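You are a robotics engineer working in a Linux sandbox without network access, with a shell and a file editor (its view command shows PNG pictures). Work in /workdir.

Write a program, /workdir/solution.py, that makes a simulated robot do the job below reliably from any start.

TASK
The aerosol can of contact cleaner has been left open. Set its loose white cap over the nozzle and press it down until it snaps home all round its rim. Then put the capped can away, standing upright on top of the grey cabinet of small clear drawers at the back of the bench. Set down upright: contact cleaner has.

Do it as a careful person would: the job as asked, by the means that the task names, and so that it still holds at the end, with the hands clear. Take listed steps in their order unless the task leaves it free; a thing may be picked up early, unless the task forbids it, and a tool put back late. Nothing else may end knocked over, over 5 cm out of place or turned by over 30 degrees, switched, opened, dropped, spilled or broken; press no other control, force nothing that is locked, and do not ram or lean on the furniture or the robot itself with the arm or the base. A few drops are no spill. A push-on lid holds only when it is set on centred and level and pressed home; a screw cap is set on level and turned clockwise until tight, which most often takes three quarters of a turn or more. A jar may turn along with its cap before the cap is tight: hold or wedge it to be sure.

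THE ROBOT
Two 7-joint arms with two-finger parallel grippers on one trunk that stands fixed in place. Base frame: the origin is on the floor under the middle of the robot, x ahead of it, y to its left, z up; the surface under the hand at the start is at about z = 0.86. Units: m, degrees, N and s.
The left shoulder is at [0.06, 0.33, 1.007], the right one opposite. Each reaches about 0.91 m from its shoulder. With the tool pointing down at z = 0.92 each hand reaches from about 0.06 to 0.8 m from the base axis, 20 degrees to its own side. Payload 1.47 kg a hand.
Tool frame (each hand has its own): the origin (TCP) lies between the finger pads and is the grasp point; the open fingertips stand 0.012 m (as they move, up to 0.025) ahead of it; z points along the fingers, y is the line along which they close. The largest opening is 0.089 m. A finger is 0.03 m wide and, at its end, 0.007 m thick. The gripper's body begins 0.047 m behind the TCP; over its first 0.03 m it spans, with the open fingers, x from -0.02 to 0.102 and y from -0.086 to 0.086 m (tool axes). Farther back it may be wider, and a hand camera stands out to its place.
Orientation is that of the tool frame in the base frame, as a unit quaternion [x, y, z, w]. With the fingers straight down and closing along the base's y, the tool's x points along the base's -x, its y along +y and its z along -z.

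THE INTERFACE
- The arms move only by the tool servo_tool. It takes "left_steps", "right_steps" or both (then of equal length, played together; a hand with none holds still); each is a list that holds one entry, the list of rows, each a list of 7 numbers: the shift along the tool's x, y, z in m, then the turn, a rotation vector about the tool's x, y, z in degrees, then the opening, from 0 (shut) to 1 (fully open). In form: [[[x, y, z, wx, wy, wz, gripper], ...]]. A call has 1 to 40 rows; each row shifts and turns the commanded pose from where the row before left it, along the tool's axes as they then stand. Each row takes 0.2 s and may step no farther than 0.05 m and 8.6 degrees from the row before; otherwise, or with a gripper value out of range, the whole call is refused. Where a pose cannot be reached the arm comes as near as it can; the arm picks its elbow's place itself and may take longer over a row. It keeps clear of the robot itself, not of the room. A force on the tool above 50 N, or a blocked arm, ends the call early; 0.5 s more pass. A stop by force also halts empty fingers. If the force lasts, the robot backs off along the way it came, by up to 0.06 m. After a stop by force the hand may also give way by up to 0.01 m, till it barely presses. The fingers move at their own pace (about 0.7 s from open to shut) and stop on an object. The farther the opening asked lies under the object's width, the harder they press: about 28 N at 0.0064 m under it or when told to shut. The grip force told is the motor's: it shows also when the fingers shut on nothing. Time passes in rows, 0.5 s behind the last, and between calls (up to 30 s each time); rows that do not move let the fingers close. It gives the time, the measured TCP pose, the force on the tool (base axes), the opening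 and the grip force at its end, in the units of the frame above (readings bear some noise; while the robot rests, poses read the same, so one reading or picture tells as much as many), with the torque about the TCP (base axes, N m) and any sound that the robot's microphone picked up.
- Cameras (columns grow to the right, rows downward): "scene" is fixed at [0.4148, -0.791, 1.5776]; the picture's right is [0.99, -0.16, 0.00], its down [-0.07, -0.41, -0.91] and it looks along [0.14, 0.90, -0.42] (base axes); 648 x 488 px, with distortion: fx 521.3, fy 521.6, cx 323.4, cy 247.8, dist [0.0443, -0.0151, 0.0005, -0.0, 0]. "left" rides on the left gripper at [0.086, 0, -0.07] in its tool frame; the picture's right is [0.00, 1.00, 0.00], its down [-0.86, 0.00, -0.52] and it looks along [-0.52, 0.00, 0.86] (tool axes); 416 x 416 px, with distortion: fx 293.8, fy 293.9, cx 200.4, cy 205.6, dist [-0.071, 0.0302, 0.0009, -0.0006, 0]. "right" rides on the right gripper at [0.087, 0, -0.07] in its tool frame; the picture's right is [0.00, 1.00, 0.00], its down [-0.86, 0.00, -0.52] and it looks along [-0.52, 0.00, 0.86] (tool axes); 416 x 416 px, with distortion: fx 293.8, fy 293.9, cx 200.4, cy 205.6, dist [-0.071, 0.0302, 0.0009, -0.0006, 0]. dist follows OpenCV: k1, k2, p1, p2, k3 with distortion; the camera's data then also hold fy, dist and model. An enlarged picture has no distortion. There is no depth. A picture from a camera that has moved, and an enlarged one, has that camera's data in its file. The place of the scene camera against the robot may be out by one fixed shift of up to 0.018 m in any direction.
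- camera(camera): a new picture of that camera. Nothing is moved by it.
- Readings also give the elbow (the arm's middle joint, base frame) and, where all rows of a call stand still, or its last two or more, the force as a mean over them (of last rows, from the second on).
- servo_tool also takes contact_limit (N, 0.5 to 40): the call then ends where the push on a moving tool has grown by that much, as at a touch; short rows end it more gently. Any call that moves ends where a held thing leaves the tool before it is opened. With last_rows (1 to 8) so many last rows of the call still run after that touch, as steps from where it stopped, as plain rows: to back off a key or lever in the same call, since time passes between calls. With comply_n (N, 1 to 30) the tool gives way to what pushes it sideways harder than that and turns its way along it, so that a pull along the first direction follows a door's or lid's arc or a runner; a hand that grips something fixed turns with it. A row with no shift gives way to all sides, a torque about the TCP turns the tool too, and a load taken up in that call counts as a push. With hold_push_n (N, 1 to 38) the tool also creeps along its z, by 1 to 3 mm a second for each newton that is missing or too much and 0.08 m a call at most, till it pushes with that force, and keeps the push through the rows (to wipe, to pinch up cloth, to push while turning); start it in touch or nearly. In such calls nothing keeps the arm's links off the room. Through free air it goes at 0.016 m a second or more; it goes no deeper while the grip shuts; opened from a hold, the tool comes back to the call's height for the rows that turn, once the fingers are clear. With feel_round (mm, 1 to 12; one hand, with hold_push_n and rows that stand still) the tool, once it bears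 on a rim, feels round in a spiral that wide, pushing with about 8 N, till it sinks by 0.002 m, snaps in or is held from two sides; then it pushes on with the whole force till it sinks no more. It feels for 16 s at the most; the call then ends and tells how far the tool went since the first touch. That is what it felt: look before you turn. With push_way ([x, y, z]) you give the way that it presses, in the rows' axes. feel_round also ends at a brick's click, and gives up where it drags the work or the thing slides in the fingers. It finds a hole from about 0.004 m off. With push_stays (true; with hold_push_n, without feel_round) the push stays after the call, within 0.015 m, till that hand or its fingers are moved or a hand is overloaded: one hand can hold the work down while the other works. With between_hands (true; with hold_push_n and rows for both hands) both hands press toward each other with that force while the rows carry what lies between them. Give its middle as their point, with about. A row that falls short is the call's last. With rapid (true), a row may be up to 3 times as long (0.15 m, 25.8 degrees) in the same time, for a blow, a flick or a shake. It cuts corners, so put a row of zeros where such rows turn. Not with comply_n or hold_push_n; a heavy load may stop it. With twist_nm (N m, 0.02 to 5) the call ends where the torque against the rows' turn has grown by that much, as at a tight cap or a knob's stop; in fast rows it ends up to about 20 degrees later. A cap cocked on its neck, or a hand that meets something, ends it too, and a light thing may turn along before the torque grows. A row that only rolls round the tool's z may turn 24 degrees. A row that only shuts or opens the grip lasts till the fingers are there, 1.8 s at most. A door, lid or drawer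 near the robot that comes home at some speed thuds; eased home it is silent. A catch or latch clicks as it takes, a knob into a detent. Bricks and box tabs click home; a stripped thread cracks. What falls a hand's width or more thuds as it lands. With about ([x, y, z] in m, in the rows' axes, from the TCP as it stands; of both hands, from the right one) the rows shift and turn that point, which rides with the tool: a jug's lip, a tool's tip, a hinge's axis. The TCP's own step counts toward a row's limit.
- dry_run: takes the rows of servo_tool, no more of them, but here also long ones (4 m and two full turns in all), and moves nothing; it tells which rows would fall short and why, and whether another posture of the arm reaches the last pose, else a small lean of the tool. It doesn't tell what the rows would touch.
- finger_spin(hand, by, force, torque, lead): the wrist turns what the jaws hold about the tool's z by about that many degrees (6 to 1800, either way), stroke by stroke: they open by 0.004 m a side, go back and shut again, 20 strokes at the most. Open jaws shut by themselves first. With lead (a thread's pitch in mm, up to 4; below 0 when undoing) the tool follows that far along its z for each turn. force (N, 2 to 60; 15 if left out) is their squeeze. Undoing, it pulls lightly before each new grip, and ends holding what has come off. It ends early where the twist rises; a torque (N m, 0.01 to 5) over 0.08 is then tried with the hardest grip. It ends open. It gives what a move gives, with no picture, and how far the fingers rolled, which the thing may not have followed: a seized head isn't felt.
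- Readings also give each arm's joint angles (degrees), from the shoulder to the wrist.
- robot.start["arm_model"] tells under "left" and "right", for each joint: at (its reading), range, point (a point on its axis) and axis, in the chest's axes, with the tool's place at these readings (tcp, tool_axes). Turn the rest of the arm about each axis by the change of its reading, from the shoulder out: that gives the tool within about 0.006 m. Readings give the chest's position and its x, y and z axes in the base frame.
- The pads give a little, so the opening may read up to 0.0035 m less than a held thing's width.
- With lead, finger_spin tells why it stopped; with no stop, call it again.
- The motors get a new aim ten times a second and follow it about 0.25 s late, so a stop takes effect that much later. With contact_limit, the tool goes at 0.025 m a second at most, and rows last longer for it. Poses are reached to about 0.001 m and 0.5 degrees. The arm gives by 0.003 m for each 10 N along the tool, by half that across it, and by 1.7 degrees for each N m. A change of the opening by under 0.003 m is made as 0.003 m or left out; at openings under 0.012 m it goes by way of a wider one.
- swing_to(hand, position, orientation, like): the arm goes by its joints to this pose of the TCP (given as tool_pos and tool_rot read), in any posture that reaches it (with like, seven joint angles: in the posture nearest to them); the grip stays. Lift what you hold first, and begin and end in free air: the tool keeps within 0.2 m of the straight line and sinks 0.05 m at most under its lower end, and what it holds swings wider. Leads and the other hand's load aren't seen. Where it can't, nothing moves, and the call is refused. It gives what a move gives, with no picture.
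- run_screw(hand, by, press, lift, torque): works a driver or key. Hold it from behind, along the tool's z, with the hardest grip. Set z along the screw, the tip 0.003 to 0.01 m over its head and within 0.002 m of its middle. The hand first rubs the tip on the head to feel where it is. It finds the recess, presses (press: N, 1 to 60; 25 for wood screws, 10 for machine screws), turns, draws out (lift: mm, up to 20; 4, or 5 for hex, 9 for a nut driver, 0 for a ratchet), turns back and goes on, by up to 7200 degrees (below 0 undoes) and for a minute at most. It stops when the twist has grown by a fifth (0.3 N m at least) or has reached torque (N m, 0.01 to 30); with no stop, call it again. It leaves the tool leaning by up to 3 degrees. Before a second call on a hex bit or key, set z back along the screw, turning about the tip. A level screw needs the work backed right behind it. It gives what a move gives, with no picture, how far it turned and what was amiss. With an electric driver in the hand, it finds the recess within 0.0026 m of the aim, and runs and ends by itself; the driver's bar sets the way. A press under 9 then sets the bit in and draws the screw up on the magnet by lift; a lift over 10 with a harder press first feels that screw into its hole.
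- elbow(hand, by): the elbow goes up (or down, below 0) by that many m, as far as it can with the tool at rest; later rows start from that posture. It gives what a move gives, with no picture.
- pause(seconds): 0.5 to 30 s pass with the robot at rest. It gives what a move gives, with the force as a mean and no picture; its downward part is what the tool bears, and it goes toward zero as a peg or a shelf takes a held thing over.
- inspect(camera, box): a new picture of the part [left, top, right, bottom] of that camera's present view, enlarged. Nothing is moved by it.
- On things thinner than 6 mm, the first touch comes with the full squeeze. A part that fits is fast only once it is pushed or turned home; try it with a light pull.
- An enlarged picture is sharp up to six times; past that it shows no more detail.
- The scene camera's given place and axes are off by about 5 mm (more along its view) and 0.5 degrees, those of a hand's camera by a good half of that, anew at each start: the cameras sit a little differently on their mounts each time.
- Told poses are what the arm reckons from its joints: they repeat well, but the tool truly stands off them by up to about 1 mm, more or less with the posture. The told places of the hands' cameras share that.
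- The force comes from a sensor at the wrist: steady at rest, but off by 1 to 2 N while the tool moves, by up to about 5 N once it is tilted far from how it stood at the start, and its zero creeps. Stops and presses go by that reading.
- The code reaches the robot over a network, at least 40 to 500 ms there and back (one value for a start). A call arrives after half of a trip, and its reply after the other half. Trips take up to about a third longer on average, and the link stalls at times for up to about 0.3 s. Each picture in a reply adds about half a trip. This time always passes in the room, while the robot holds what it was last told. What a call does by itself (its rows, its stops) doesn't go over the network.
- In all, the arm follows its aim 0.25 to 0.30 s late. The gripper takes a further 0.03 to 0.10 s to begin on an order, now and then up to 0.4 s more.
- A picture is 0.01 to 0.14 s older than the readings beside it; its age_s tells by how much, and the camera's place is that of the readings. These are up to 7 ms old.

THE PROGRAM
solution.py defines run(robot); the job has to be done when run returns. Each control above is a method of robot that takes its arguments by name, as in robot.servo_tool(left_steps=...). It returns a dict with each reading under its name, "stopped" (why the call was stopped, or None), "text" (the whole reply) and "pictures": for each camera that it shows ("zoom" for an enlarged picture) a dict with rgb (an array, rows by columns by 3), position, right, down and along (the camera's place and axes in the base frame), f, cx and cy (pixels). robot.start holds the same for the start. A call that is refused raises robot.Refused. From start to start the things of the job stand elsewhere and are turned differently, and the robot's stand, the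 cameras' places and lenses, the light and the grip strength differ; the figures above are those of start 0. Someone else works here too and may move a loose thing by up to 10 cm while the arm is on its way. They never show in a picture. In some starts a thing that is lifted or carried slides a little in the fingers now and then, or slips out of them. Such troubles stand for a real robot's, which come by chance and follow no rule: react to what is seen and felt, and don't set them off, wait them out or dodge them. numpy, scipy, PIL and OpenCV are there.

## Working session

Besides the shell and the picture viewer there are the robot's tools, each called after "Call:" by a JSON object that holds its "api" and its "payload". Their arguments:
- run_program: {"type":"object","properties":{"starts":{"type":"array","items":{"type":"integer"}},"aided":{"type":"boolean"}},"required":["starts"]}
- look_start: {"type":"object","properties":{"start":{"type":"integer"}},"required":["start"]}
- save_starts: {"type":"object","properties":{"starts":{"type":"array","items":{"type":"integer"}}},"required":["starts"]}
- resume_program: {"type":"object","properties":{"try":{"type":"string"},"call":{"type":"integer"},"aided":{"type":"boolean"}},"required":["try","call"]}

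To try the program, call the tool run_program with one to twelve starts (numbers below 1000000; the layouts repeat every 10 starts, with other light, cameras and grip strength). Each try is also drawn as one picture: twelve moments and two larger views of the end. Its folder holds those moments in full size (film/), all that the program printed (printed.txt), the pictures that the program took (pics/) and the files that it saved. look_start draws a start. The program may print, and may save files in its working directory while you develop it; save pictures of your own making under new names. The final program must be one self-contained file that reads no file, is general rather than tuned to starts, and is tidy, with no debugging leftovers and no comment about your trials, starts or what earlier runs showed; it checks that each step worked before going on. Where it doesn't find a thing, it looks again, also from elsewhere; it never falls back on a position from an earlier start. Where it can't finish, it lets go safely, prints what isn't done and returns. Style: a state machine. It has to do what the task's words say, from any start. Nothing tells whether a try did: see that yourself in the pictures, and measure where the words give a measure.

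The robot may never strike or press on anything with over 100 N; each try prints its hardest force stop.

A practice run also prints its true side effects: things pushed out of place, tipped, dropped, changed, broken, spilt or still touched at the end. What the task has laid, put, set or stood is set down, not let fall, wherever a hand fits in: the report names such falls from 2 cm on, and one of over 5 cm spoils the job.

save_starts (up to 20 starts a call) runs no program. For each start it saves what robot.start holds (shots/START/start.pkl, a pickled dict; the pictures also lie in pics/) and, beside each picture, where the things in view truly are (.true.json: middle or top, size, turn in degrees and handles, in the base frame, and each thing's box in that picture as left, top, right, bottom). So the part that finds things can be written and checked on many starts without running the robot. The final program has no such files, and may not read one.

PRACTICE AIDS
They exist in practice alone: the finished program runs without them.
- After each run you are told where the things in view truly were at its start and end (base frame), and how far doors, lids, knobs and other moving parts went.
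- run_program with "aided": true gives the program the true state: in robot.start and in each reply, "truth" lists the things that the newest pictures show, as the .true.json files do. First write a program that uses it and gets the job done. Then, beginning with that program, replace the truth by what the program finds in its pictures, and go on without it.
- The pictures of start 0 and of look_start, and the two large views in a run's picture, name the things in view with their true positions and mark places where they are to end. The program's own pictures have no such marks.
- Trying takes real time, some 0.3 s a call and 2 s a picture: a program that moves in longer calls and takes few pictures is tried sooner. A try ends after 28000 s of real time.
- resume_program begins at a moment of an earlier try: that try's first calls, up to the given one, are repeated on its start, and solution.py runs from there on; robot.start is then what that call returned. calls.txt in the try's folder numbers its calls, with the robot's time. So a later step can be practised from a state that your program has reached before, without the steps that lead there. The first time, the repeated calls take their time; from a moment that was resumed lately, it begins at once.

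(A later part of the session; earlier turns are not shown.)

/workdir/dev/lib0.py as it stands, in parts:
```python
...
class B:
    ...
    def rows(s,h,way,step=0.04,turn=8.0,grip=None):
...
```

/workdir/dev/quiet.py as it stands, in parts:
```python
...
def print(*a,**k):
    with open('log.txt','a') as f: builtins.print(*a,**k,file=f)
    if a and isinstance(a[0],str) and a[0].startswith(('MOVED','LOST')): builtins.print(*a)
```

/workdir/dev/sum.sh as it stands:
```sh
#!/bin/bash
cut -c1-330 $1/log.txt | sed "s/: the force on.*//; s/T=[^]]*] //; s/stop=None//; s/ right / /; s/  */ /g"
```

Call:
{"api": "run_program", "payload": {"starts": [21,22,23,24,25,26,27,28,29], "aided": true}}

```text
start 21: the program ran to its end; ended at 87 s after 51 calls; force stops 0; side effects: none; picture: runs/007_start21/film.png
truly, at the start (base frame, m): contact cleaner can middle [0.249, 0.077, 0.941], turned -129.0 degrees; small parts cabinet top top [0.864, 0.105, 1.16], turned -90.0 degrees
truly, at the end (base frame, m): contact cleaner can middle [0.842, -0.002, 1.241], turned 148.0 degrees; small parts cabinet top top [0.864, 0.105, 1.16], turned -90.0 degrees; lid middle [0.842, -0.002, 1.313], turned 161.0 degrees; tape measure middle [0.879, -0.32, 1.301], turned -90.0 degrees; top right small parts cabinet drawer middle [0.859, -0.04, 1.108], slid to 0.0 (shut 0.0, open 0.125); adjustable spanner middle [0.914, -0.133, 1.567], turned -175.0 degrees; top third small parts cabinet drawer middle [0.859, 0.057, 1.108], slid to 0.0 (shut 0.0, open 0.125); second right small parts cabinet drawer middle [0.859, -0.04, 1.035], slid to 0.0 (shut 0.0, open 0.125); insulating tape middle [0.836, 0.216, 1.329], turned -71.0 degrees; drive pulley middle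 [0.45, 0.335, 0.867], turned -90.0 degrees; second third small parts cabinet drawer middle [0.859, 0.057, 1.035], slid to 0.0 (shut 0.0, open 0.125); top second small parts cabinet drawer middle [0.859, 0.154, 1.108], slid to 0.0 (shut 0.0, open 0.125); stripped tape transport middle [0.465, 0.25, 0.868], turned -87.0 degrees; brass gear middle [0.48, 0.39, 0.866], turned -90.0 degrees; nylon pinion middle [0.51, 0.325, 0.866], turned -90.0 degrees; third right small parts cabinet drawer middle [0.859, -0.04, 0.962], slid to 0.0 (shut 0.0, open 0.125)
truly, parts that move: joint yoke turns from -40 (shut) to 40 (open) degrees: 2.2 at the start, 2.2 to 2.2 on the way, 2.2 at the end; test key slides from 0 (shut) to 2 (open) mm: -0 at the start, -0 to -0 on the way, -0 at the end; top right small parts cabinet drawer slides from 0 (shut) to 125 (open) mm: 0 at the start, 0 to 0 on the way, 0 at the end; top third small parts cabinet drawer slides from 0 (shut) to 125 (open) mm: 0 at the start, 0 to 0 on the way, 0 at the end; second right small parts cabinet drawer slides from 0 (shut) to 125 (open) mm: 0 at the start, 0 to 0 on the way, 0 at the end; second third small parts cabinet drawer slides from 0 (shut) to 125 (open) mm: 0 at the start, 0 to 0 on the way, 0 at the end; top second small parts cabinet drawer slides from 0 (shut) to 125 (open) mm: 0 at the start, 0 to 0 on the way, 0 at the end; third right small parts cabinet drawer slides from 0 (shut) to 125 (open) mm: 0 at the start, 0 to 0 on the way, 0 at the end

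start 22: the program ran to its end; ended at 83 s after 51 calls; force stops 0; side effects: none; picture: runs/007_start22/film.png
truly, at the start (base frame, m): contact cleaner can middle [0.218, 0.051, 0.941], turned -70.0 degrees; small parts cabinet top top [0.864, 0.055, 1.16], turned -90.0 degrees; drive pulley middle [0.45, 0.285, 0.867], turned -90.0 degrees; brass gear middle [0.48, 0.34, 0.866], turned -90.0 degrees; sponge middle [0.46, 0.48, 0.876]; nylon pinion middle [0.51, 0.275, 0.866], turned -90.0 degrees; stripped tape transport middle [0.465, 0.2, 0.868], turned -87.0 degrees
truly, at the end (base frame, m): contact cleaner can middle [0.842, -0.016, 1.241], turned -159.0 degrees; small parts cabinet top top [0.864, 0.055, 1.16], turned -90.0 degrees; lid middle [0.842, -0.016, 1.313], turned 156.0 degrees; top right small parts cabinet drawer middle [0.859, -0.091, 1.108], slid to 0.0 (shut 0.0, open 0.125); tape measure middle [0.879, -0.37, 1.301], turned -90.0 degrees; top third small parts cabinet drawer middle [0.859, 0.006, 1.108], slid to 0.0 (shut 0.0, open 0.125); adjustable spanner middle [0.914, -0.183, 1.567], turned -175.0 degrees; insulating tape middle [0.836, 0.166, 1.329], turned -71.0 degrees; second right small parts cabinet drawer middle [0.859, -0.091, 1.035], slid to 0.0 (shut 0.0, open 0.125); second third small parts cabinet drawer middle [0.859, 0.006, 1.035], slid to 0.0 (shut 0.0, open 0.125); top second small parts cabinet drawer middle [0.859, 0.103, 1.108], slid to 0.0 (shut 0.0, open 0.125); drive pulley middle [0.45, 0.285, 0.867], turned -90.0 degrees; brass gear middle [0.48, 0.34, 0.866], turned -90.0 degrees; sponge middle [0.46, 0.48, 0.876]; third right small parts cabinet drawer middle [0.859, -0.091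, 0.962], slid to 0.0 (shut 0.0, open 0.125); nylon pinion middle [0.51, 0.275, 0.866], turned -90.0 degrees
truly, parts that move: joint yoke turns from -40 (shut) to 40 (open) degrees: 2.2 at the start, 2.2 to 2.2 on the way, 2.2 at the end; test key slides from 0 (shut) to 2 (open) mm: -0 at the start, -0 to -0 on the way, -0 at the end; top right small parts cabinet drawer slides from 0 (shut) to 125 (open) mm: 0 at the start, 0 to 0 on the way, 0 at the end; top third small parts cabinet drawer slides from 0 (shut) to 125 (open) mm: 0 at the start, 0 to 0 on the way, 0 at the end; second right small parts cabinet drawer slides from 0 (shut) to 125 (open) mm: 0 at the start, 0 to 0 on the way, 0 at the end; top second small parts cabinet drawer slides from 0 (shut) to 125 (open) mm: 0 at the start, 0 to 0 on the way, 0 at the end; second third small parts cabinet drawer slides from 0 (shut) to 125 (open) mm: 0 at the start, 0 to 0 on the way, 0 at the end; third right small parts cabinet drawer slides from 0 (shut) to 125 (open) mm: 0 at the start, 0 to 0 on the way, 0 at the end

start 23: the program ran to its end; ended at 71 s after 51 calls; force stops 0; side effects: none; picture: runs/007_start23/film.png
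truly, at the start (base frame, m): contact cleaner can middle [0.394, 0.059, 0.941], turned -10.0 degrees; small parts cabinet top top [0.864, 0.055, 1.16], turned -90.0 degrees; drive pulley middle [0.45, 0.285, 0.867], turned -90.0 degrees; brass gear middle [0.48, 0.34, 0.866], turned -90.0 degrees; sponge middle [0.46, 0.48, 0.876]; nylon pinion middle [0.51, 0.275, 0.866], turned -90.0 degrees; stripped tape transport middle [0.465, 0.2, 0.868], turned -87.0 degrees
truly, at the end (base frame, m): contact cleaner can middle [0.842, -0.016, 1.241], turned -74.0 degrees; small parts cabinet top top [0.864, 0.055, 1.16], turned -90.0 degrees; lid middle [0.842, -0.016, 1.313], turned -179.0 degrees; top right small parts cabinet drawer middle [0.859, -0.09, 1.108], slid to 0.0 (shut 0.0, open 0.125); top third small parts cabinet drawer middle [0.859, 0.007, 1.108], slid to 0.0 (shut 0.0, open 0.125); adjustable spanner middle [0.914, -0.183, 1.567], turned -175.0 degrees; insulating tape middle [0.836, 0.166, 1.329], turned -71.0 degrees; second right small parts cabinet drawer middle [0.859, -0.09, 1.035], slid to 0.0 (shut 0.0, open 0.125); second third small parts cabinet drawer middle [0.859, 0.007, 1.035], slid to 0.0 (shut 0.0, open 0.125); top second small parts cabinet drawer middle [0.859, 0.104, 1.108], slid to 0.0 (shut 0.0, open 0.125); drive pulley middle [0.45, 0.285, 0.867], turned -90.0 degrees; brass gear middle [0.48, 0.34, 0.866], turned -90.0 degrees; sponge middle [0.46, 0.48, 0.876]; third right small parts cabinet drawer middle [0.859, -0.09, 0.962], slid to 0.0 (shut 0.0, open 0.125); nylon pinion middle [0.51, 0.275, 0.866], turned -90.0 degrees; stripped tape transport middle [0.465, 0.2, 0.868], turned -87.0 degrees
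truly, parts that move: joint yoke turns from -40 (shut) to 40 (open) degrees: 2.2 at the start, 2.2 to 2.2 on the way, 2.2 at the end; input selector turns from -55 (shut) to 55 (open) degrees: -55 at the start, -55 to -55 on the way, -55 at the end; test key slides from 0 (shut) to 2 (open) mm: -0 at the start, -0 to -0 on the way, -0 at the end; top right small parts cabinet drawer slides from 0 (shut) to 125 (open) mm: 0 at the start, 0 to 0 on the way, 0 at the end; top third small parts cabinet drawer slides from 0 (shut) to 125 (open) mm: 0 at the start, 0 to 0 on the way, 0 at the end; second right small parts cabinet drawer slides from 0 (shut) to 125 (open) mm: 0 at the start, 0 to 0 on the way, 0 at the end; top second small parts cabinet drawer slides from 0 (shut) to 125 (open) mm: 0 at the start, 0 to 0 on the way, 0 at the end; second third small parts cabinet drawer slides from 0 (shut) to 125 (open) mm: 0 at the start, 0 to 0 on the way, 0 at the end

start 24: the program ran to its end; ended at 76 s after 51 calls; force stops 0; side effects: none; picture: runs/007_start24/film.png
truly, at the start (base frame, m): contact cleaner can middle [0.192, -0.016, 0.941], turned 11.0 degrees; small parts cabinet top top [0.864, 0.005, 1.16], turned -90.0 degrees; sponge middle [0.46, 0.43, 0.876]; drive pulley middle [0.45, 0.235, 0.867], turned -90.0 degrees; brass gear middle [0.48, 0.29, 0.866], turned -90.0 degrees; nylon pinion middle [0.51, 0.225, 0.866], turned -90.0 degrees; stripped tape transport middle [0.465, 0.15, 0.868], turned -87.0 degrees; bath lid middle [0.518, 0.66, 0.992], turned to -0.0 degrees (shut 0.0, open 100.0)
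truly, at the end (base frame, m): contact cleaner can middle [0.841, -0.066, 1.241], turned -82.0 degrees; small parts cabinet top top [0.864, 0.005, 1.16], turned -90.0 degrees; lid middle [0.841, -0.066, 1.313], turned 151.0 degrees; top right small parts cabinet drawer middle [0.859, -0.141, 1.108], slid to 0.0 (shut 0.0, open 0.125); tape measure middle [0.879, -0.42, 1.301], turned -90.0 degrees; top third small parts cabinet drawer middle [0.859, -0.044, 1.108], slid to 0.0 (shut 0.0, open 0.125); adjustable spanner middle [0.914, -0.233, 1.567], turned -175.0 degrees; insulating tape middle [0.836, 0.116, 1.329], turned -71.0 degrees; second right small parts cabinet drawer middle [0.859, -0.141, 1.035], slid to 0.0 (shut 0.0, open 0.125); spanner middle [0.91, -0.485, 1.379], turned 168.0 degrees; second third small parts cabinet drawer middle [0.859, -0.044, 1.035], slid to 0.0 (shut 0.0, open 0.125); top second small parts cabinet drawer middle [0.859, 0.053, 1.108], slid to 0.0 (shut 0.0, open 0.125); sponge middle [0.46, 0.43, 0.876]; spanner middle [0.909, -0.409, 1.582], turned 168.0 degrees; drive pulley middle [0.45, 0.235, 0.867], turned -90.0 degrees; brass gear middle [0.48, 0.29, 0.866], turned -90.0 degrees
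truly, parts that move: bath lid turns from 0 (shut) to 100 (open) degrees: -0 at the start, -0 to -0 on the way, -0 at the end; joint yoke turns from -40 (shut) to 40 (open) degrees: 2.2 at the start, 2.2 to 2.2 on the way, 2.2 at the end; test key slides from 0 (shut) to 2 (open) mm: -0 at the start, -0 to -0 on the way, -0 at the end; top right small parts cabinet drawer slides from 0 (shut) to 125 (open) mm: 0 at the start, 0 to 0 on the way, 0 at the end; top third small parts cabinet drawer slides from 0 (shut) to 125 (open) mm: 0 at the start, 0 to 0 on the way, 0 at the end; second right small parts cabinet drawer slides from 0 (shut) to 125 (open) mm: 0 at the start, 0 to 0 on the way, 0 at the end; top second small parts cabinet drawer slides from 0 (shut) to 125 (open) mm: 0 at the start, 0 to 0 on the way, 0 at the end; second third small parts cabinet drawer slides from 0 (shut) to 125 (open) mm: 0 at the start, 0 to 0 on the way, 0 at the end

start 25: the program ran to its end; ended at 68 s after 51 calls; force stops 0; side effects: none; picture: runs/007_start25/film.png
truly, at the start (base frame, m): contact cleaner can middle [0.379, 0.041, 0.941], turned 22.0 degrees; small parts cabinet top top [0.864, 0.055, 1.16], turned -90.0 degrees
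truly, at the end (base frame, m): contact cleaner can middle [0.841, -0.016, 1.241], turned -43.0 degrees; small parts cabinet top top [0.864, 0.055, 1.16], turned -90.0 degrees; lid middle [0.841, -0.016, 1.313], turned 180.0 degrees; top right small parts cabinet drawer middle [0.859, -0.091, 1.108], slid to 0.0 (shut 0.0, open 0.125); tape measure middle [0.879, -0.37, 1.301], turned -90.0 degrees; top third small parts cabinet drawer middle [0.859, 0.006, 1.108], slid to 0.0 (shut 0.0, open 0.125); adjustable spanner middle [0.914, -0.183, 1.567], turned -175.0 degrees; insulating tape middle [0.836, 0.166, 1.329], turned -71.0 degrees; second right small parts cabinet drawer middle [0.859, -0.091, 1.035], slid to 0.0 (shut 0.0, open 0.125); second third small parts cabinet drawer middle [0.859, 0.006, 1.035], slid to 0.0 (shut 0.0, open 0.125); top second small parts cabinet drawer middle [0.859, 0.103, 1.108], slid to 0.0 (shut 0.0, open 0.125); drive pulley middle [0.45, 0.285, 0.867], turned -90.0 degrees; brass gear middle [0.48, 0.34, 0.866], turned -90.0 degrees; sponge middle [0.46, 0.48, 0.876]; third right small parts cabinet drawer middle [0.859, -0.091, 0.962], slid to 0.0 (shut 0.0, open 0.125); nylon pinion middle [0.51, 0.275, 0.866], turned -90.0 degrees
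truly, parts that move: joint yoke turns from -40 (shut) to 40 (open) degrees: 2.2 at the start, 2.2 to 2.2 on the way, 2.2 at the end; test key slides from 0 (shut) to 2 (open) mm: -0 at the start, -0 to -0 on the way, -0 at the end; input selector turns from -55 (shut) to 55 (open) degrees: -55 at the start, -55 to -55 on the way, -55 at the end; joint cross turns from -40 (shut) to 40 (open) degrees: -30.9 at the start, -30.9 to -30.9 on the way, -30.9 at the end; top right small parts cabinet drawer slides from 0 (shut) to 125 (open) mm: 0 at the start, 0 to 0 on the way, 0 at the end; top third small parts cabinet drawer slides from 0 (shut) to 125 (open) mm: 0 at the start, 0 to 0 on the way, 0 at the end; second right small parts cabinet drawer slides from 0 (shut) to 125 (open) mm: 0 at the start, 0 to 0 on the way, 0 at the end; top second small parts cabinet drawer slides from 0 (shut) to 125 (open) mm: 0 at the start, 0 to 0 on the way, 0 at the end

start 26: the program ran to its end; ended at 71 s after 51 calls; force stops 0; side effects: none; picture: runs/007_start26/film.png
truly, at the start (base frame, m): contact cleaner can middle [0.238, -0.008, 0.941], turned 32.0 degrees; small parts cabinet top top [0.864, 0.005, 1.16], turned -90.0 degrees; sponge middle [0.46, 0.43, 0.876]; drive pulley middle [0.45, 0.235, 0.867], turned -90.0 degrees; brass gear middle [0.48, 0.29, 0.866], turned -90.0 degrees; nylon pinion middle [0.51, 0.225, 0.866], turned -90.0 degrees; stripped tape transport middle [0.465, 0.15, 0.868], turned -87.0 degrees; bath lid middle [0.518, 0.66, 0.992], turned to -0.0 degrees (shut 0.0, open 100.0)
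truly, at the end (base frame, m): contact cleaner can middle [0.842, -0.066, 1.241], turned -53.0 degrees; small parts cabinet top top [0.864, 0.005, 1.16], turned -90.0 degrees; lid middle [0.842, -0.066, 1.313], turned 159.0 degrees; top right small parts cabinet drawer middle [0.859, -0.141, 1.108], slid to 0.0 (shut 0.0, open 0.125); new M5 nut middle [0.814, -0.059, 1.093], turned -77.0 degrees; tape measure middle [0.879, -0.42, 1.301], turned -90.0 degrees; top third small parts cabinet drawer middle [0.859, -0.044, 1.108], slid to 0.0 (shut 0.0, open 0.125); adjustable spanner middle [0.914, -0.233, 1.567], turned -175.0 degrees; insulating tape middle [0.836, 0.116, 1.329], turned -71.0 degrees; second right small parts cabinet drawer middle [0.859, -0.141, 1.035], slid to 0.0 (shut 0.0, open 0.125); second third small parts cabinet drawer middle [0.859, -0.044, 1.035], slid to 0.0 (shut 0.0, open 0.125); top second small parts cabinet drawer middle [0.859, 0.053, 1.108], slid to 0.0 (shut 0.0, open 0.125); sponge middle [0.46, 0.43, 0.876]; drive pulley middle [0.45, 0.235, 0.867], turned -90.0 degrees; brass gear middle [0.48, 0.29, 0.866], turned -90.0 degrees; third right small parts cabinet drawer middle [0.859, -0.141, 0.962], slid to 0.0 (shut 0.0, open 0.125)
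truly, parts that move: bath lid turns from 0 (shut) to 100 (open) degrees: -0 at the start, -0 to -0 on the way, -0 at the end; joint yoke turns from -40 (shut) to 40 (open) degrees: 2.2 at the start, 2.2 to 2.2 on the way, 2.2 at the end; test key slides from 0 (shut) to 2 (open) mm: -0 at the start, -0 to -0 on the way, -0 at the end; top right small parts cabinet drawer slides from 0 (shut) to 125 (open) mm: 0 at the start, 0 to 0 on the way, 0 at the end; top third small parts cabinet drawer slides from 0 (shut) to 125 (open) mm: 0 at the start, 0 to 0 on the way, 0 at the end; second right small parts cabinet drawer slides from 0 (shut) to 125 (open) mm: 0 at the start, 0 to 0 on the way, 0 at the end; top second small parts cabinet drawer slides from 0 (shut) to 125 (open) mm: 0 at the start, 0 to 0 on the way, 0 at the end; second third small parts cabinet drawer slides from 0 (shut) to 125 (open) mm: 0 at the start, 0 to 0 on the way, 0 at the end

start 27: the program ran to its end; ended at 22 s after 19 calls; force stops 0; side effects: none; picture: runs/007_start27/film.png
truly, at the start (base frame, m): contact cleaner can middle [0.257, 0.133, 0.941], turned 84.0 degrees; small parts cabinet top top [0.864, 0.105, 1.16], turned -90.0 degrees; input valve middle [0.535, -0.38, 0.954], turned -90.0 degrees; driver valve middle [0.535, -0.435, 0.96], turned -90.0 degrees; output valve middle [0.535, -0.49, 0.969], turned -90.0 degrees; input selector middle [0.475, -0.37, 0.891], turned to -55.0 degrees (shut -55.0, open 55.0); volume knob middle [0.475, -0.435, 0.891], turned to -135.0 degrees (shut -135.0, open 135.0); flat screwdriver middle [0.425, -0.48, 0.875], turned -87.0 degrees; felt oil applicator middle [0.23, -0.51, 0.886], turned -90.0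 degrees; screw dish middle [0.485, -0.17, 0.881], turned -90.0 degrees; tin of oiled felt middle [0.33, -0.555, 0.866], turned -90.0 degrees; lid middle [0.29, -0.07, 0.883], turned -90.0 degrees; valve amplifier middle [0.579, -0.48, 0.924], turned -90.0 degrees; red terminal thumb nut middle [0.52, -0.605, 0.935], turned -90.0 degrees; dummy load middle [0.542, -0.59, 0.928], turned -90.0 degrees
truly, at the end (base frame, m): contact cleaner can middle [0.257, 0.133, 0.941], turned 84.0 degrees; small parts cabinet top top [0.864, 0.105, 1.16], turned -90.0 degrees; drive pulley middle [0.45, 0.335, 0.867], turned -90.0 degrees; stripped tape transport middle [0.465, 0.25, 0.868], turned -87.0 degrees; brass gear middle [0.48, 0.39, 0.866], turned -90.0 degrees; nylon pinion middle [0.51, 0.325, 0.866], turned -90.0 degrees; lid middle [0.29, -0.07, 0.883], turned -90.0 degrees; sponge middle [0.46, 0.53, 0.876]
truly, parts that move: input selector turns from -55 (shut) to 55 (open) degrees: -55 at the start, -55 to -55 on the way, -55 at the end; volume knob turns from -135 (shut) to 135 (open) degrees: -135 at the start, -135 to -135 on the way, -135 at the end; joint yoke turns from -40 (shut) to 40 (open) degrees: 2.2 at the start, 2.2 to 2.2 on the way, 2.2 at the end
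LOST cap

start 28: the program ran to its end; ended at 90 s after 51 calls; force stops 0; side effects: none; picture: runs/007_start28/film.png
truly, at the start (base frame, m): contact cleaner can middle [0.276, 0.081, 0.941], turned -67.0 degrees; small parts cabinet top top [0.864, 0.105, 1.16], turned -90.0 degrees; input valve middle [0.535, -0.38, 0.954], turned -90.0 degrees; driver valve middle [0.535, -0.435, 0.96], turned -90.0 degrees; output valve middle [0.535, -0.49, 0.969], turned -90.0 degrees; input selector middle [0.475, -0.37, 0.891], turned to -55.0 degrees (shut -55.0, open 55.0); volume knob middle [0.475, -0.435, 0.891], turned to -135.0 degrees (shut -135.0, open 135.0); flat screwdriver middle [0.425, -0.48, 0.875], turned -87.0 degrees; felt oil applicator middle [0.23, -0.51, 0.886], turned -90.0 degrees; screw dish middle [0.485, -0.17, 0.881], turned -90.0 degrees; tin of oiled felt middle [0.33, -0.555, 0.866], turned -90.0 degrees; lid middle [0.29, -0.07, 0.883], turned -90.0 degrees; valve amplifier middle [0.579, -0.48, 0.924], turned -90.0 degrees; red terminal thumb nut middle [0.52, -0.605, 0.935], turned -90.0 degrees; dummy load middle [0.542, -0.59, 0.928], turned -90.0 degrees
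truly, at the end (base frame, m): contact cleaner can middle [0.842, -0.001, 1.241], turned -153.0 degrees; small parts cabinet top top [0.864, 0.105, 1.16], turned -90.0 degrees; lid middle [0.842, -0.001, 1.313], turned 159.0 degrees; tape measure middle [0.879, -0.32, 1.301], turned -90.0 degrees; top right small parts cabinet drawer middle [0.859, -0.04, 1.108], slid to 0.0 (shut 0.0, open 0.125); adjustable spanner middle [0.914, -0.133, 1.567], turned -175.0 degrees; top third small parts cabinet drawer middle [0.859, 0.057, 1.108], slid to 0.0 (shut 0.0, open 0.125); second right small parts cabinet drawer middle [0.859, -0.04, 1.035], slid to 0.0 (shut 0.0, open 0.125); insulating tape middle [0.836, 0.216, 1.329], turned -71.0 degrees; drive pulley middle [0.45, 0.335, 0.867], turned -90.0 degrees; stubby screwdriver middle [0.879, -0.48, 1.284], turned -90.0 degrees; second third small parts cabinet drawer middle [0.859, 0.057, 1.035], slid to 0.0 (shut 0.0, open 0.125); stripped tape transport middle [0.465, 0.25, 0.868], turned -87.0 degrees; brass gear middle [0.48, 0.39, 0.866], turned -90.0 degrees; top second small parts cabinet drawer middle [0.859, 0.154, 1.108], slid to 0.0 (shut 0.0, open 0.125); nylon pinion middle [0.51, 0.325, 0.866], turned -90.0 degrees
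truly, parts that move: input selector turns from -55 (shut) to 55 (open) degrees: -55 at the start, -55 to -55 on the way, -55 at the end; volume knob turns from -135 (shut) to 135 (open) degrees: -135 at the start, -135 to -135 on the way, -135 at the end; joint yoke turns from -40 (shut) to 40 (open) degrees: 2.2 at the start, 2.2 to 2.2 on the way, 2.2 at the end; test key slides from 0 (shut) to 2 (open) mm: -0 at the start, -0 to -0 on the way, -0 at the end; top right small parts cabinet drawer slides from 0 (shut) to 125 (open) mm: 0 at the start, 0 to 0 on the way, 0 at the end; top third small parts cabinet drawer slides from 0 (shut) to 125 (open) mm: 0 at the start, 0 to 0 on the way, 0 at the end; second right small parts cabinet drawer slides from 0 (shut) to 125 (open) mm: 0 at the start, 0 to 0 on the way, 0 at the end; second third small parts cabinet drawer slides from 0 (shut) to 125 (open) mm: 0 at the start, 0 to 0 on the way, 0 at the end

start 29: the program ran to its end; ended at 90 s after 51 calls; force stops 0; side effects: none; picture: runs/007_start29/film.png
truly, at the start (base frame, m): contact cleaner can middle [0.353, 0.06, 0.941], turned 89.0 degrees; small parts cabinet top top [0.864, 0.055, 1.16], turned -90.0 degrees
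truly, at the end (base frame, m): contact cleaner can middle [0.842, -0.015, 1.241], turned 20.0 degrees; small parts cabinet top top [0.864, 0.055, 1.16], turned -90.0 degrees; lid middle [0.842, -0.015, 1.313], turned 173.0 degrees; top right small parts cabinet drawer middle [0.859, -0.091, 1.108], slid to 0.0 (shut 0.0, open 0.125); tape measure middle [0.879, -0.37, 1.301], turned -90.0 degrees; top third small parts cabinet drawer middle [0.859, 0.006, 1.108], slid to 0.0 (shut 0.0, open 0.125); adjustable spanner middle [0.914, -0.183, 1.567], turned -175.0 degrees; insulating tape middle [0.836, 0.166, 1.329], turned -71.0 degrees; second right small parts cabinet drawer middle [0.859, -0.091, 1.035], slid to 0.0 (shut 0.0, open 0.125); second third small parts cabinet drawer middle [0.859, 0.006, 1.035], slid to 0.0 (shut 0.0, open 0.125); top second small parts cabinet drawer middle [0.859, 0.103, 1.108], slid to 0.0 (shut 0.0, open 0.125); drive pulley middle [0.45, 0.285, 0.867], turned -90.0 degrees; brass gear middle [0.48, 0.34, 0.866], turned -90.0 degrees; sponge middle [0.46, 0.48, 0.876]; third right small parts cabinet drawer middle [0.859, -0.091, 0.962], slid to 0.0 (shut 0.0, open 0.125); nylon pinion middle [0.51, 0.275, 0.866], turned -90.0 degrees
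truly, parts that move: joint yoke turns from -40 (shut) to 40 (open) degrees: 2.2 at the start, 2.2 to 2.2 on the way, 2.2 at the end; test key slides from 0 (shut) to 2 (open) mm: -0 at the start, -0 to -0 on the way, -0 at the end; input selector turns from -55 (shut) to 55 (open) degrees: -55 at the start, -55 to -55 on the way, -55 at the end; top right small parts cabinet drawer slides from 0 (shut) to 125 (open) mm: 0 at the start, 0 to 0 on the way, 0 at the end; top third small parts cabinet drawer slides from 0 (shut) to 125 (open) mm: 0 at the start, 0 to 0 on the way, 0 at the end; second right small parts cabinet drawer slides from 0 (shut) to 125 (open) mm: 0 at the start, 0 to 0 on the way, 0 at the end; top second small parts cabinet drawer slides from 0 (shut) to 125 (open) mm: 0 at the start, 0 to 0 on the way, 0 at the end; second third small parts cabinet drawer slides from 0 (shut) to 125 (open) mm: 0 at the start, 0 to 0 on the way, 0 at the end
```

```bash
cd /workdir; dev/sum.sh runs/007_start27 | tail -16; cat > dev/slide.py <<'EOF'
import sys,pickle,glob,numpy as np
for d in sys.argv[1:]:
    out=[]
    for f in sorted(glob.glob(d+'/p*.pkl')):
        n=f.split('_')[-1][:-4]
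        if n in('capheld','caplift','canA','canB','canheld','canlift','canfront','canover','candown'):
            D=pickle.load(open(f,'rb')); t=D['truth']['lid' if n in('capheld','caplift','canA','canB') else 'contact cleaner can']
            out.append(f"{n} {np.round(1000*(np.array(t['centre'])-D['state']['right_tool_pos'])).astype(int).tolist()} {t['tilt']} g{D['state']['right_grip_force']:.0f}".replace(', ',','))
    print(d[-7:],' | '.join(out))
EOF
python3 dev/slide.py runs/007*; grep -c snap runs/007*/log.txt
```

```text
 cap [0.29, -0.07, 0.883] 0 [0.86, 0.905] can [0.257, 0.133, 0.941] 0 [0.86, 1.021]
t=7.6 p=[ 0.3106 -0.0813 1.0997] z=[-0. -0.002 -1. ] F=[0.1, -0.3, -0.1] w=0.0887 g=0.0 q=[-95 -96 23 107 67 155 175] 
 cap [0.29, -0.07, 0.883] 0 [0.86, 0.905] can [0.257, 0.133, 0.941] 0 [0.86, 1.021]
t=11.4 p=[ 0.2838 -0.0673 1.0791] z=[-0. -0.003 -1. ] F=[0.0, 0.2, 0.1] w=0.0887 g=0.1 q=[-78 -94 32 113 63 144 70] 
t=12.8 p=[ 0.2842 -0.0676 0.9723] z=[-0. -0.003 -1. ] F=[0.3, -0.1, -0.2] w=0.0887 g=0.1 q=[ -78 -116 35 129 76 148 71] 
 cap [0.29, -0.07, 0.883] 0 [0.86, 0.905] can [0.257, 0.133, 0.941] 0 [0.86, 1.021]
t=13.8 p=[ 0.2843 -0.0675 0.9714] z=[-0. -0.003 -1. ] F=[0.1, 0.0, -0.1] w=0.0887 g=0.1 q=[ -78 -116 35 129 76 148 71] 
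t=15.1 p=[ 0.2843 -0.0675 0.9715] z=[-0. -0.003 -1. ] F=[0.1, 0.0, -0.1] w=0.0589 g=0.1 q=[ -78 -116 35 129 76 148 71] 
 cap [0.29, -0.07, 0.883] 0 [0.86, 0.905] can [0.257, 0.133, 0.941] 0 [0.86, 1.021]
t=17.2 p=[ 0.2838 -0.0677 1.1836] z=[ 0.001 -0.004 -1. ] F=[0.0, 0.2, -0.1] w=0.0589 g=0.1 q=[-86 -78 26 92 62 151 71] 
 cap [0.29, -0.07, 0.883] 0 [0.86, 0.905] can [0.257, 0.133, 0.941] 0 [0.86, 1.021]
t=19.9 p=[0.1171 0.0518 1.1828] z=[ 0.003 -0.005 -1. ] F=[0.1, -0.1, -0.1] w=0.0589 g=0.1 q=[-32 -60 46 89 52 127 151] 
 cap [0.29, -0.07, 0.883] 0 [0.86, 0.905] can [0.257, 0.133, 0.941] 0 [0.86, 1.021]
LOST cap
t=21.9 p=[0.2695 0.0102 1.3195] z=[ 0.005 -0.001 -1. ] F=[0.3, -0.1, 0.0] w=0.0589 g=0.1 q=[-91 -29 86 28 51 142 157] 
 cap [0.29, -0.07, 0.883] 0 [0.86, 0.905] can [0.257, 0.133, 0.941] 0 [0.86, 1.021]
start21 capheld [0,-1,-6] 0 g12 | caplift [0,-1,-6] 0 g11 | canA [0,0,-7] 0 g12 | canB [0,-1,-6] 0 g11 | canheld [0,0,-9] 0 g28 | canlift [0,0,-9] 0 g27 | canfront [1,0,-10] 0 g28 | canover [1,-1,-10] 0 g28 | candown [1,0,-9] 0 g27
start22 capheld [0,0,-5] 0 g10 | caplift [0,1,-5] 0 g10 | canA [1,-1,-6] 0 g10 | canB [1,-1,-5] 0 g10 | canheld [0,0,-9] 0 g23 | canlift [0,0,-9] 0 g23 | canfront [0,-1,-10] 0 g23 | canover [1,0,-10] 0 g23 | candown [1,0,-9] 0 g23
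start23 capheld [1,1,-5] 0 g11 | caplift [1,1,-6] 0 g11 | canA [2,0,-7] 0 g11 | canB [2,0,-6] 0 g11 | canheld [0,1,-9] 0 g28 | canlift [0,1,-8] 0 g28 | canfront [1,0,-10] 0 g28 | canover [1,0,-9] 0 g28 | candown [2,0,-9] 0 g28
start24 capheld [0,0,-6] 0 g11 | caplift [0,0,-7] 0 g11 | canA [1,-1,-6] 0 g11 | canB [0,0,-6] 0 g12 | canheld [1,0,-10] 0 g28 | canlift [0,0,-10] 0 g27 | canfront [0,0,-11] 0 g27 | canover [0,-1,-9] 0 g28 | candown [-1,0,-9] 0 g28
start25 capheld [0,-1,-6] 0 g10 | caplift [0,0,-6] 0 g9 | canA [0,0,-6] 0 g10 | canB [0,0,-6] 0 g10 | canheld [0,0,-9] 0 g24 | canlift [0,0,-10] 0 g24 | canfront [0,0,-9] 0 g24 | canover [0,0,-9] 0 g24 | candown [0,0,-8] 0 g24
start26 capheld [0,-1,-6] 0 g11 | caplift [0,1,-6] 0 g10 | canA [0,0,-6] 0 g10 | canB [-1,0,-7] 0 g10 | canheld [-1,0,-9] 0 g22 | canlift [0,0,-10] 0 g22 | canfront [0,1,-9] 0 g22 | canover [0,1,-10] 0 g22 | candown [0,0,-9] 0 g22
start27 capheld [6,-3,-89] 0 g0 | caplift [6,-2,-301] 0 g0 | canA [173,-122,-300] 0 g0
start28 capheld [0,0,-6] 0 g10 | caplift [1,0,-5] 0 g10 | canA [1,0,-6] 0 g10 | canB [0,0,-6] 0 g10 | canheld [0,0,-9] 0 g28 | canlift [1,-1,-9] 0 g27 | canfront [-1,-1,-18] 1 g26 | canover [-1,0,-16] 1 g27 | candown [-1,0,-16] 1 g26
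start29 capheld [0,0,-6] 0 g11 | caplift [0,0,-6] 0 g12 | canA [-1,0,-7] 0 g10 | canB [0,0,-6] 0 g11 | canheld [-1,1,-9] 0 g28 | canlift [0,1,-9] 0 g28 | canfront [1,0,-10] 0 g28 | canover [1,1,-10] 0 g28 | candown [1,0,-9] 0 g28
runs/007_start21/log.txt:1
runs/007_start22/log.txt:1
runs/007_start23/log.txt:1
runs/007_start24/log.txt:1
runs/007_start25/log.txt:1
runs/007_start26/log.txt:1
runs/007_start27/log.txt:0
runs/007_start28/log.txt:1
runs/007_start29/log.txt:1
```

```bash
cd /workdir; cat > dev/grid.py <<'EOF'
import sys,pickle,glob,numpy as np,cv2
S=int(sys.argv[1]); names=sys.argv[2].split(','); rows=[]
for d in sys.argv[3:]:
    r=[]
    for n in names:
        fs=sorted(glob.glob(f'{d}/p*_{n}.pkl'))
        im=pickle.load(open(fs[0],'rb'))['pic']['rgb'][:,:,::-1] if fs else np.zeros((S,S,3),np.uint8)
        im=cv2.resize(np.ascontiguousarray(im),(S,S),interpolation=cv2.INTER_AREA); cv2.putText(im,d.split('start')[-1]+n,(3,14),0,0.45,(0,255,255),1); r.append(im)
    rows.append(np.hstack(r))
cv2.imwrite('view/a.png',np.vstack(rows))
EOF
python3 dev/grid.py 260 survey,capA,canA,canB,side,canfront,done runs/007_start2{1,2,4,5,8}
```

```text
(no output)
```

View /workdir/view/a.png

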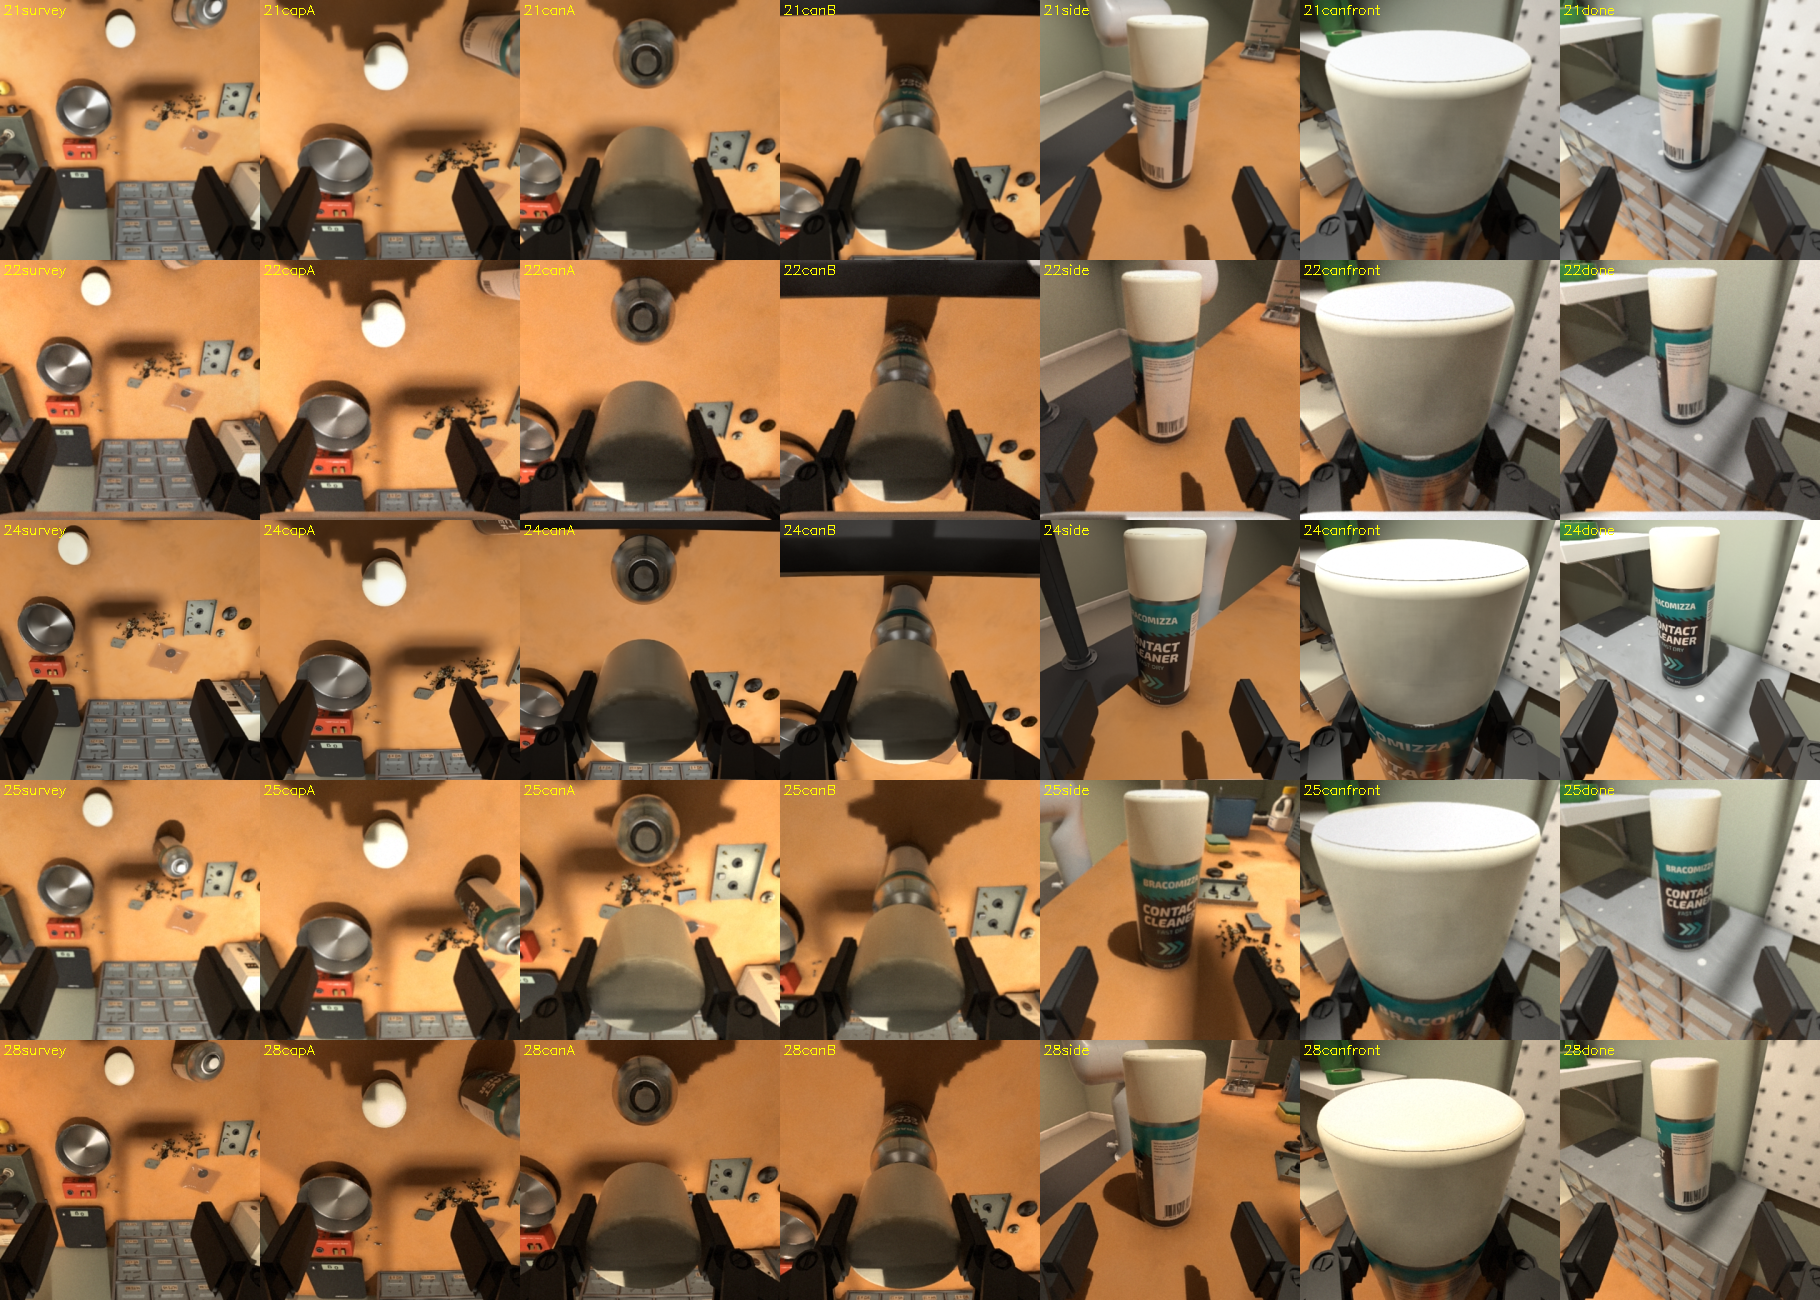

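```bash
cd /workdir; python3 -c "
import cv2,numpy as np
ims=[cv2.imread(f'shots/{i}/pics/000_scene.png')[0:244] for i in (2,9,5,3)]
ims=[np.clip(255*(im/255.)**0.7,0,255).astype(np.uint8) for im in ims]
cv2.imwrite('view/a.png',np.vstack([np.hstack(ims[:2]),np.hstack(ims[2:])]))"
```

```text
(no output)
```

View /workdir/view/a.png

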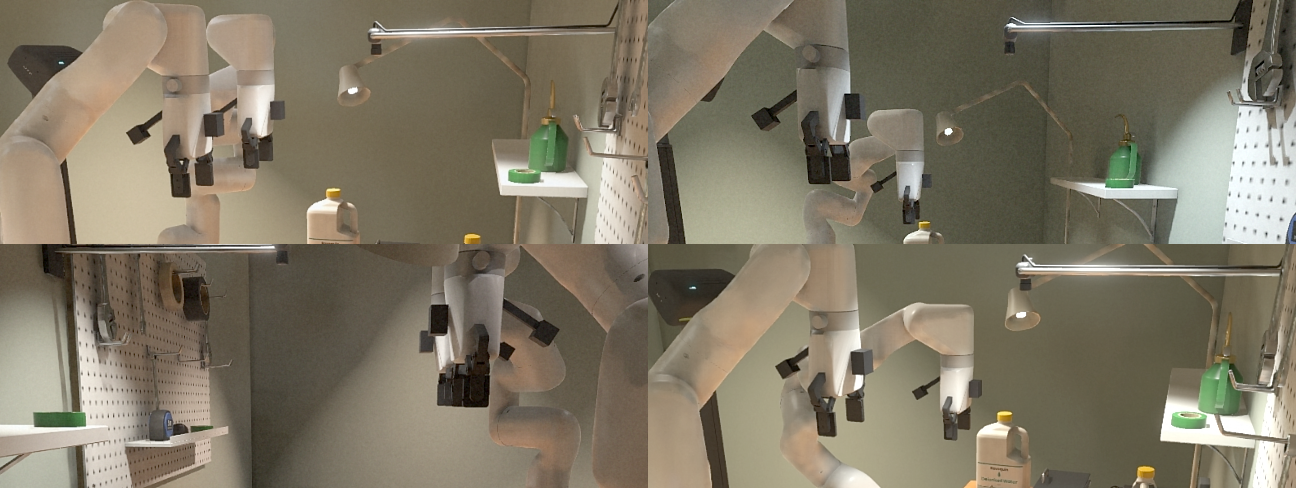

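```bash
cd /workdir; cat > dev/tri.py <<'EOF'
import pickle,numpy as np,cv2
def ray(i,u,v):
    p=pickle.load(open(f'shots/{i}/start.pkl','rb'))['pictures']['scene']
    K=np.array([[p['f'],0,p['cx']],[0,p['fy'],p['cy']],[0,0,1]])
    n=cv2.undistortPoints(np.array([[[u,v]]],float),K,p['dist']).ravel()
    d=n[0]*p['right']+n[1]*p['down']+p['along']; return p['position'],d/np.linalg.norm(d)
def tri(*obs):
    A=np.zeros((3,3));b=np.zeros(3)
    for o in obs:
        c,d=ray(*o); M=np.eye(3)-np.outer(d,d); A+=M;b+=M@c
    return np.linalg.solve(A,b).round(3)
print('boom box',tri((2,376,49),(9,1010-648,47),(5,282,257-244),(3,1026-648,286-244)))
print('lamp',tri((2,352,93),(9,948-648,131),(3,1022-648,315-244)))
print('shelf front right top',tri((2,503,184),(9,1098-648,190),(5,108,427-244),(3,1160-648,431-244)))
print('head',tri((2,60,63),(3,693-648,287-244)))
EOF
python3 dev/tri.py
```

```text
boom box [ 0.565 -0.035  1.584]
lamp [0.417 0.59  1.485]
shelf front right top [0.787 0.125 1.33 ]
head [ 0.008 -0.096  1.569]
```

```bash
cd /workdir; cat > dev/prof.py <<'EOF'
import pickle,numpy as np,cv2,glob
def proj(p,P):
    d=P-p['position']; x=d@p['right']/(d@p['along']); y=d@p['down']/(d@p['along'])
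    if 'dist' in p:
        k1,k2,p1,p2,k3=p['dist']; r=x*x+y*y; s=1+k1*r+k2*r*r
        x,y=x*s+2*p1*x*y+p2*(r+2*x*x),y*s+p1*(r+2*y*y)+2*p2*x*y
    return np.stack([p['f']*x+p['cx'],p.get('fy',p['f'])*y+p['cy']],-1)
out=[]
fs=sorted(glob.glob('runs/003_start0/p*zoom.pkl'))+['runs/003_start0/p01_side.pkl']
for f,(z0,z1),c in zip(fs,[(0.112,0.172),(0.12,0.18),(-0.01,0.17)],[(0.374,0.024),(0.375,0.025),(0.374,0.024)]):
    p=pickle.load(open(f,'rb'))['pic']; s=(z1-z0)/600
    xs=np.arange(-0.04,0.04,s); zs=np.arange(z1,z0,-s)[:600]
    X,Z=np.meshgrid(xs,zs); P=np.stack([c[0]-X,np.full_like(X,c[1]),0.86+Z],-1)
    uv=proj(p,P).astype(np.float32); im=cv2.remap(p['rgb'][:,:,::-1],uv[...,0],uv[...,1],cv2.INTER_CUBIC)
    st=5 if z1-z0<0.1 else 10
    for z in range(int(z0*1000)//st*st,int(z1*1000),st):
        v=int((z1-z/1000)/s); cv2.line(im,(0,v),(40,v),(0,255,0),1); cv2.putText(im,str(z),(0,v-2),0,0.4,(0,255,0),1)
        for x in range(-35,36,st): cv2.circle(im,(int((x/1000+0.04)/s),v),1,(0,255,0),-1)
    out.append(im)
cv2.imwrite('view/a.png',np.hstack(out))
EOF
python3 dev/prof.py
```

```text
(no output)
```

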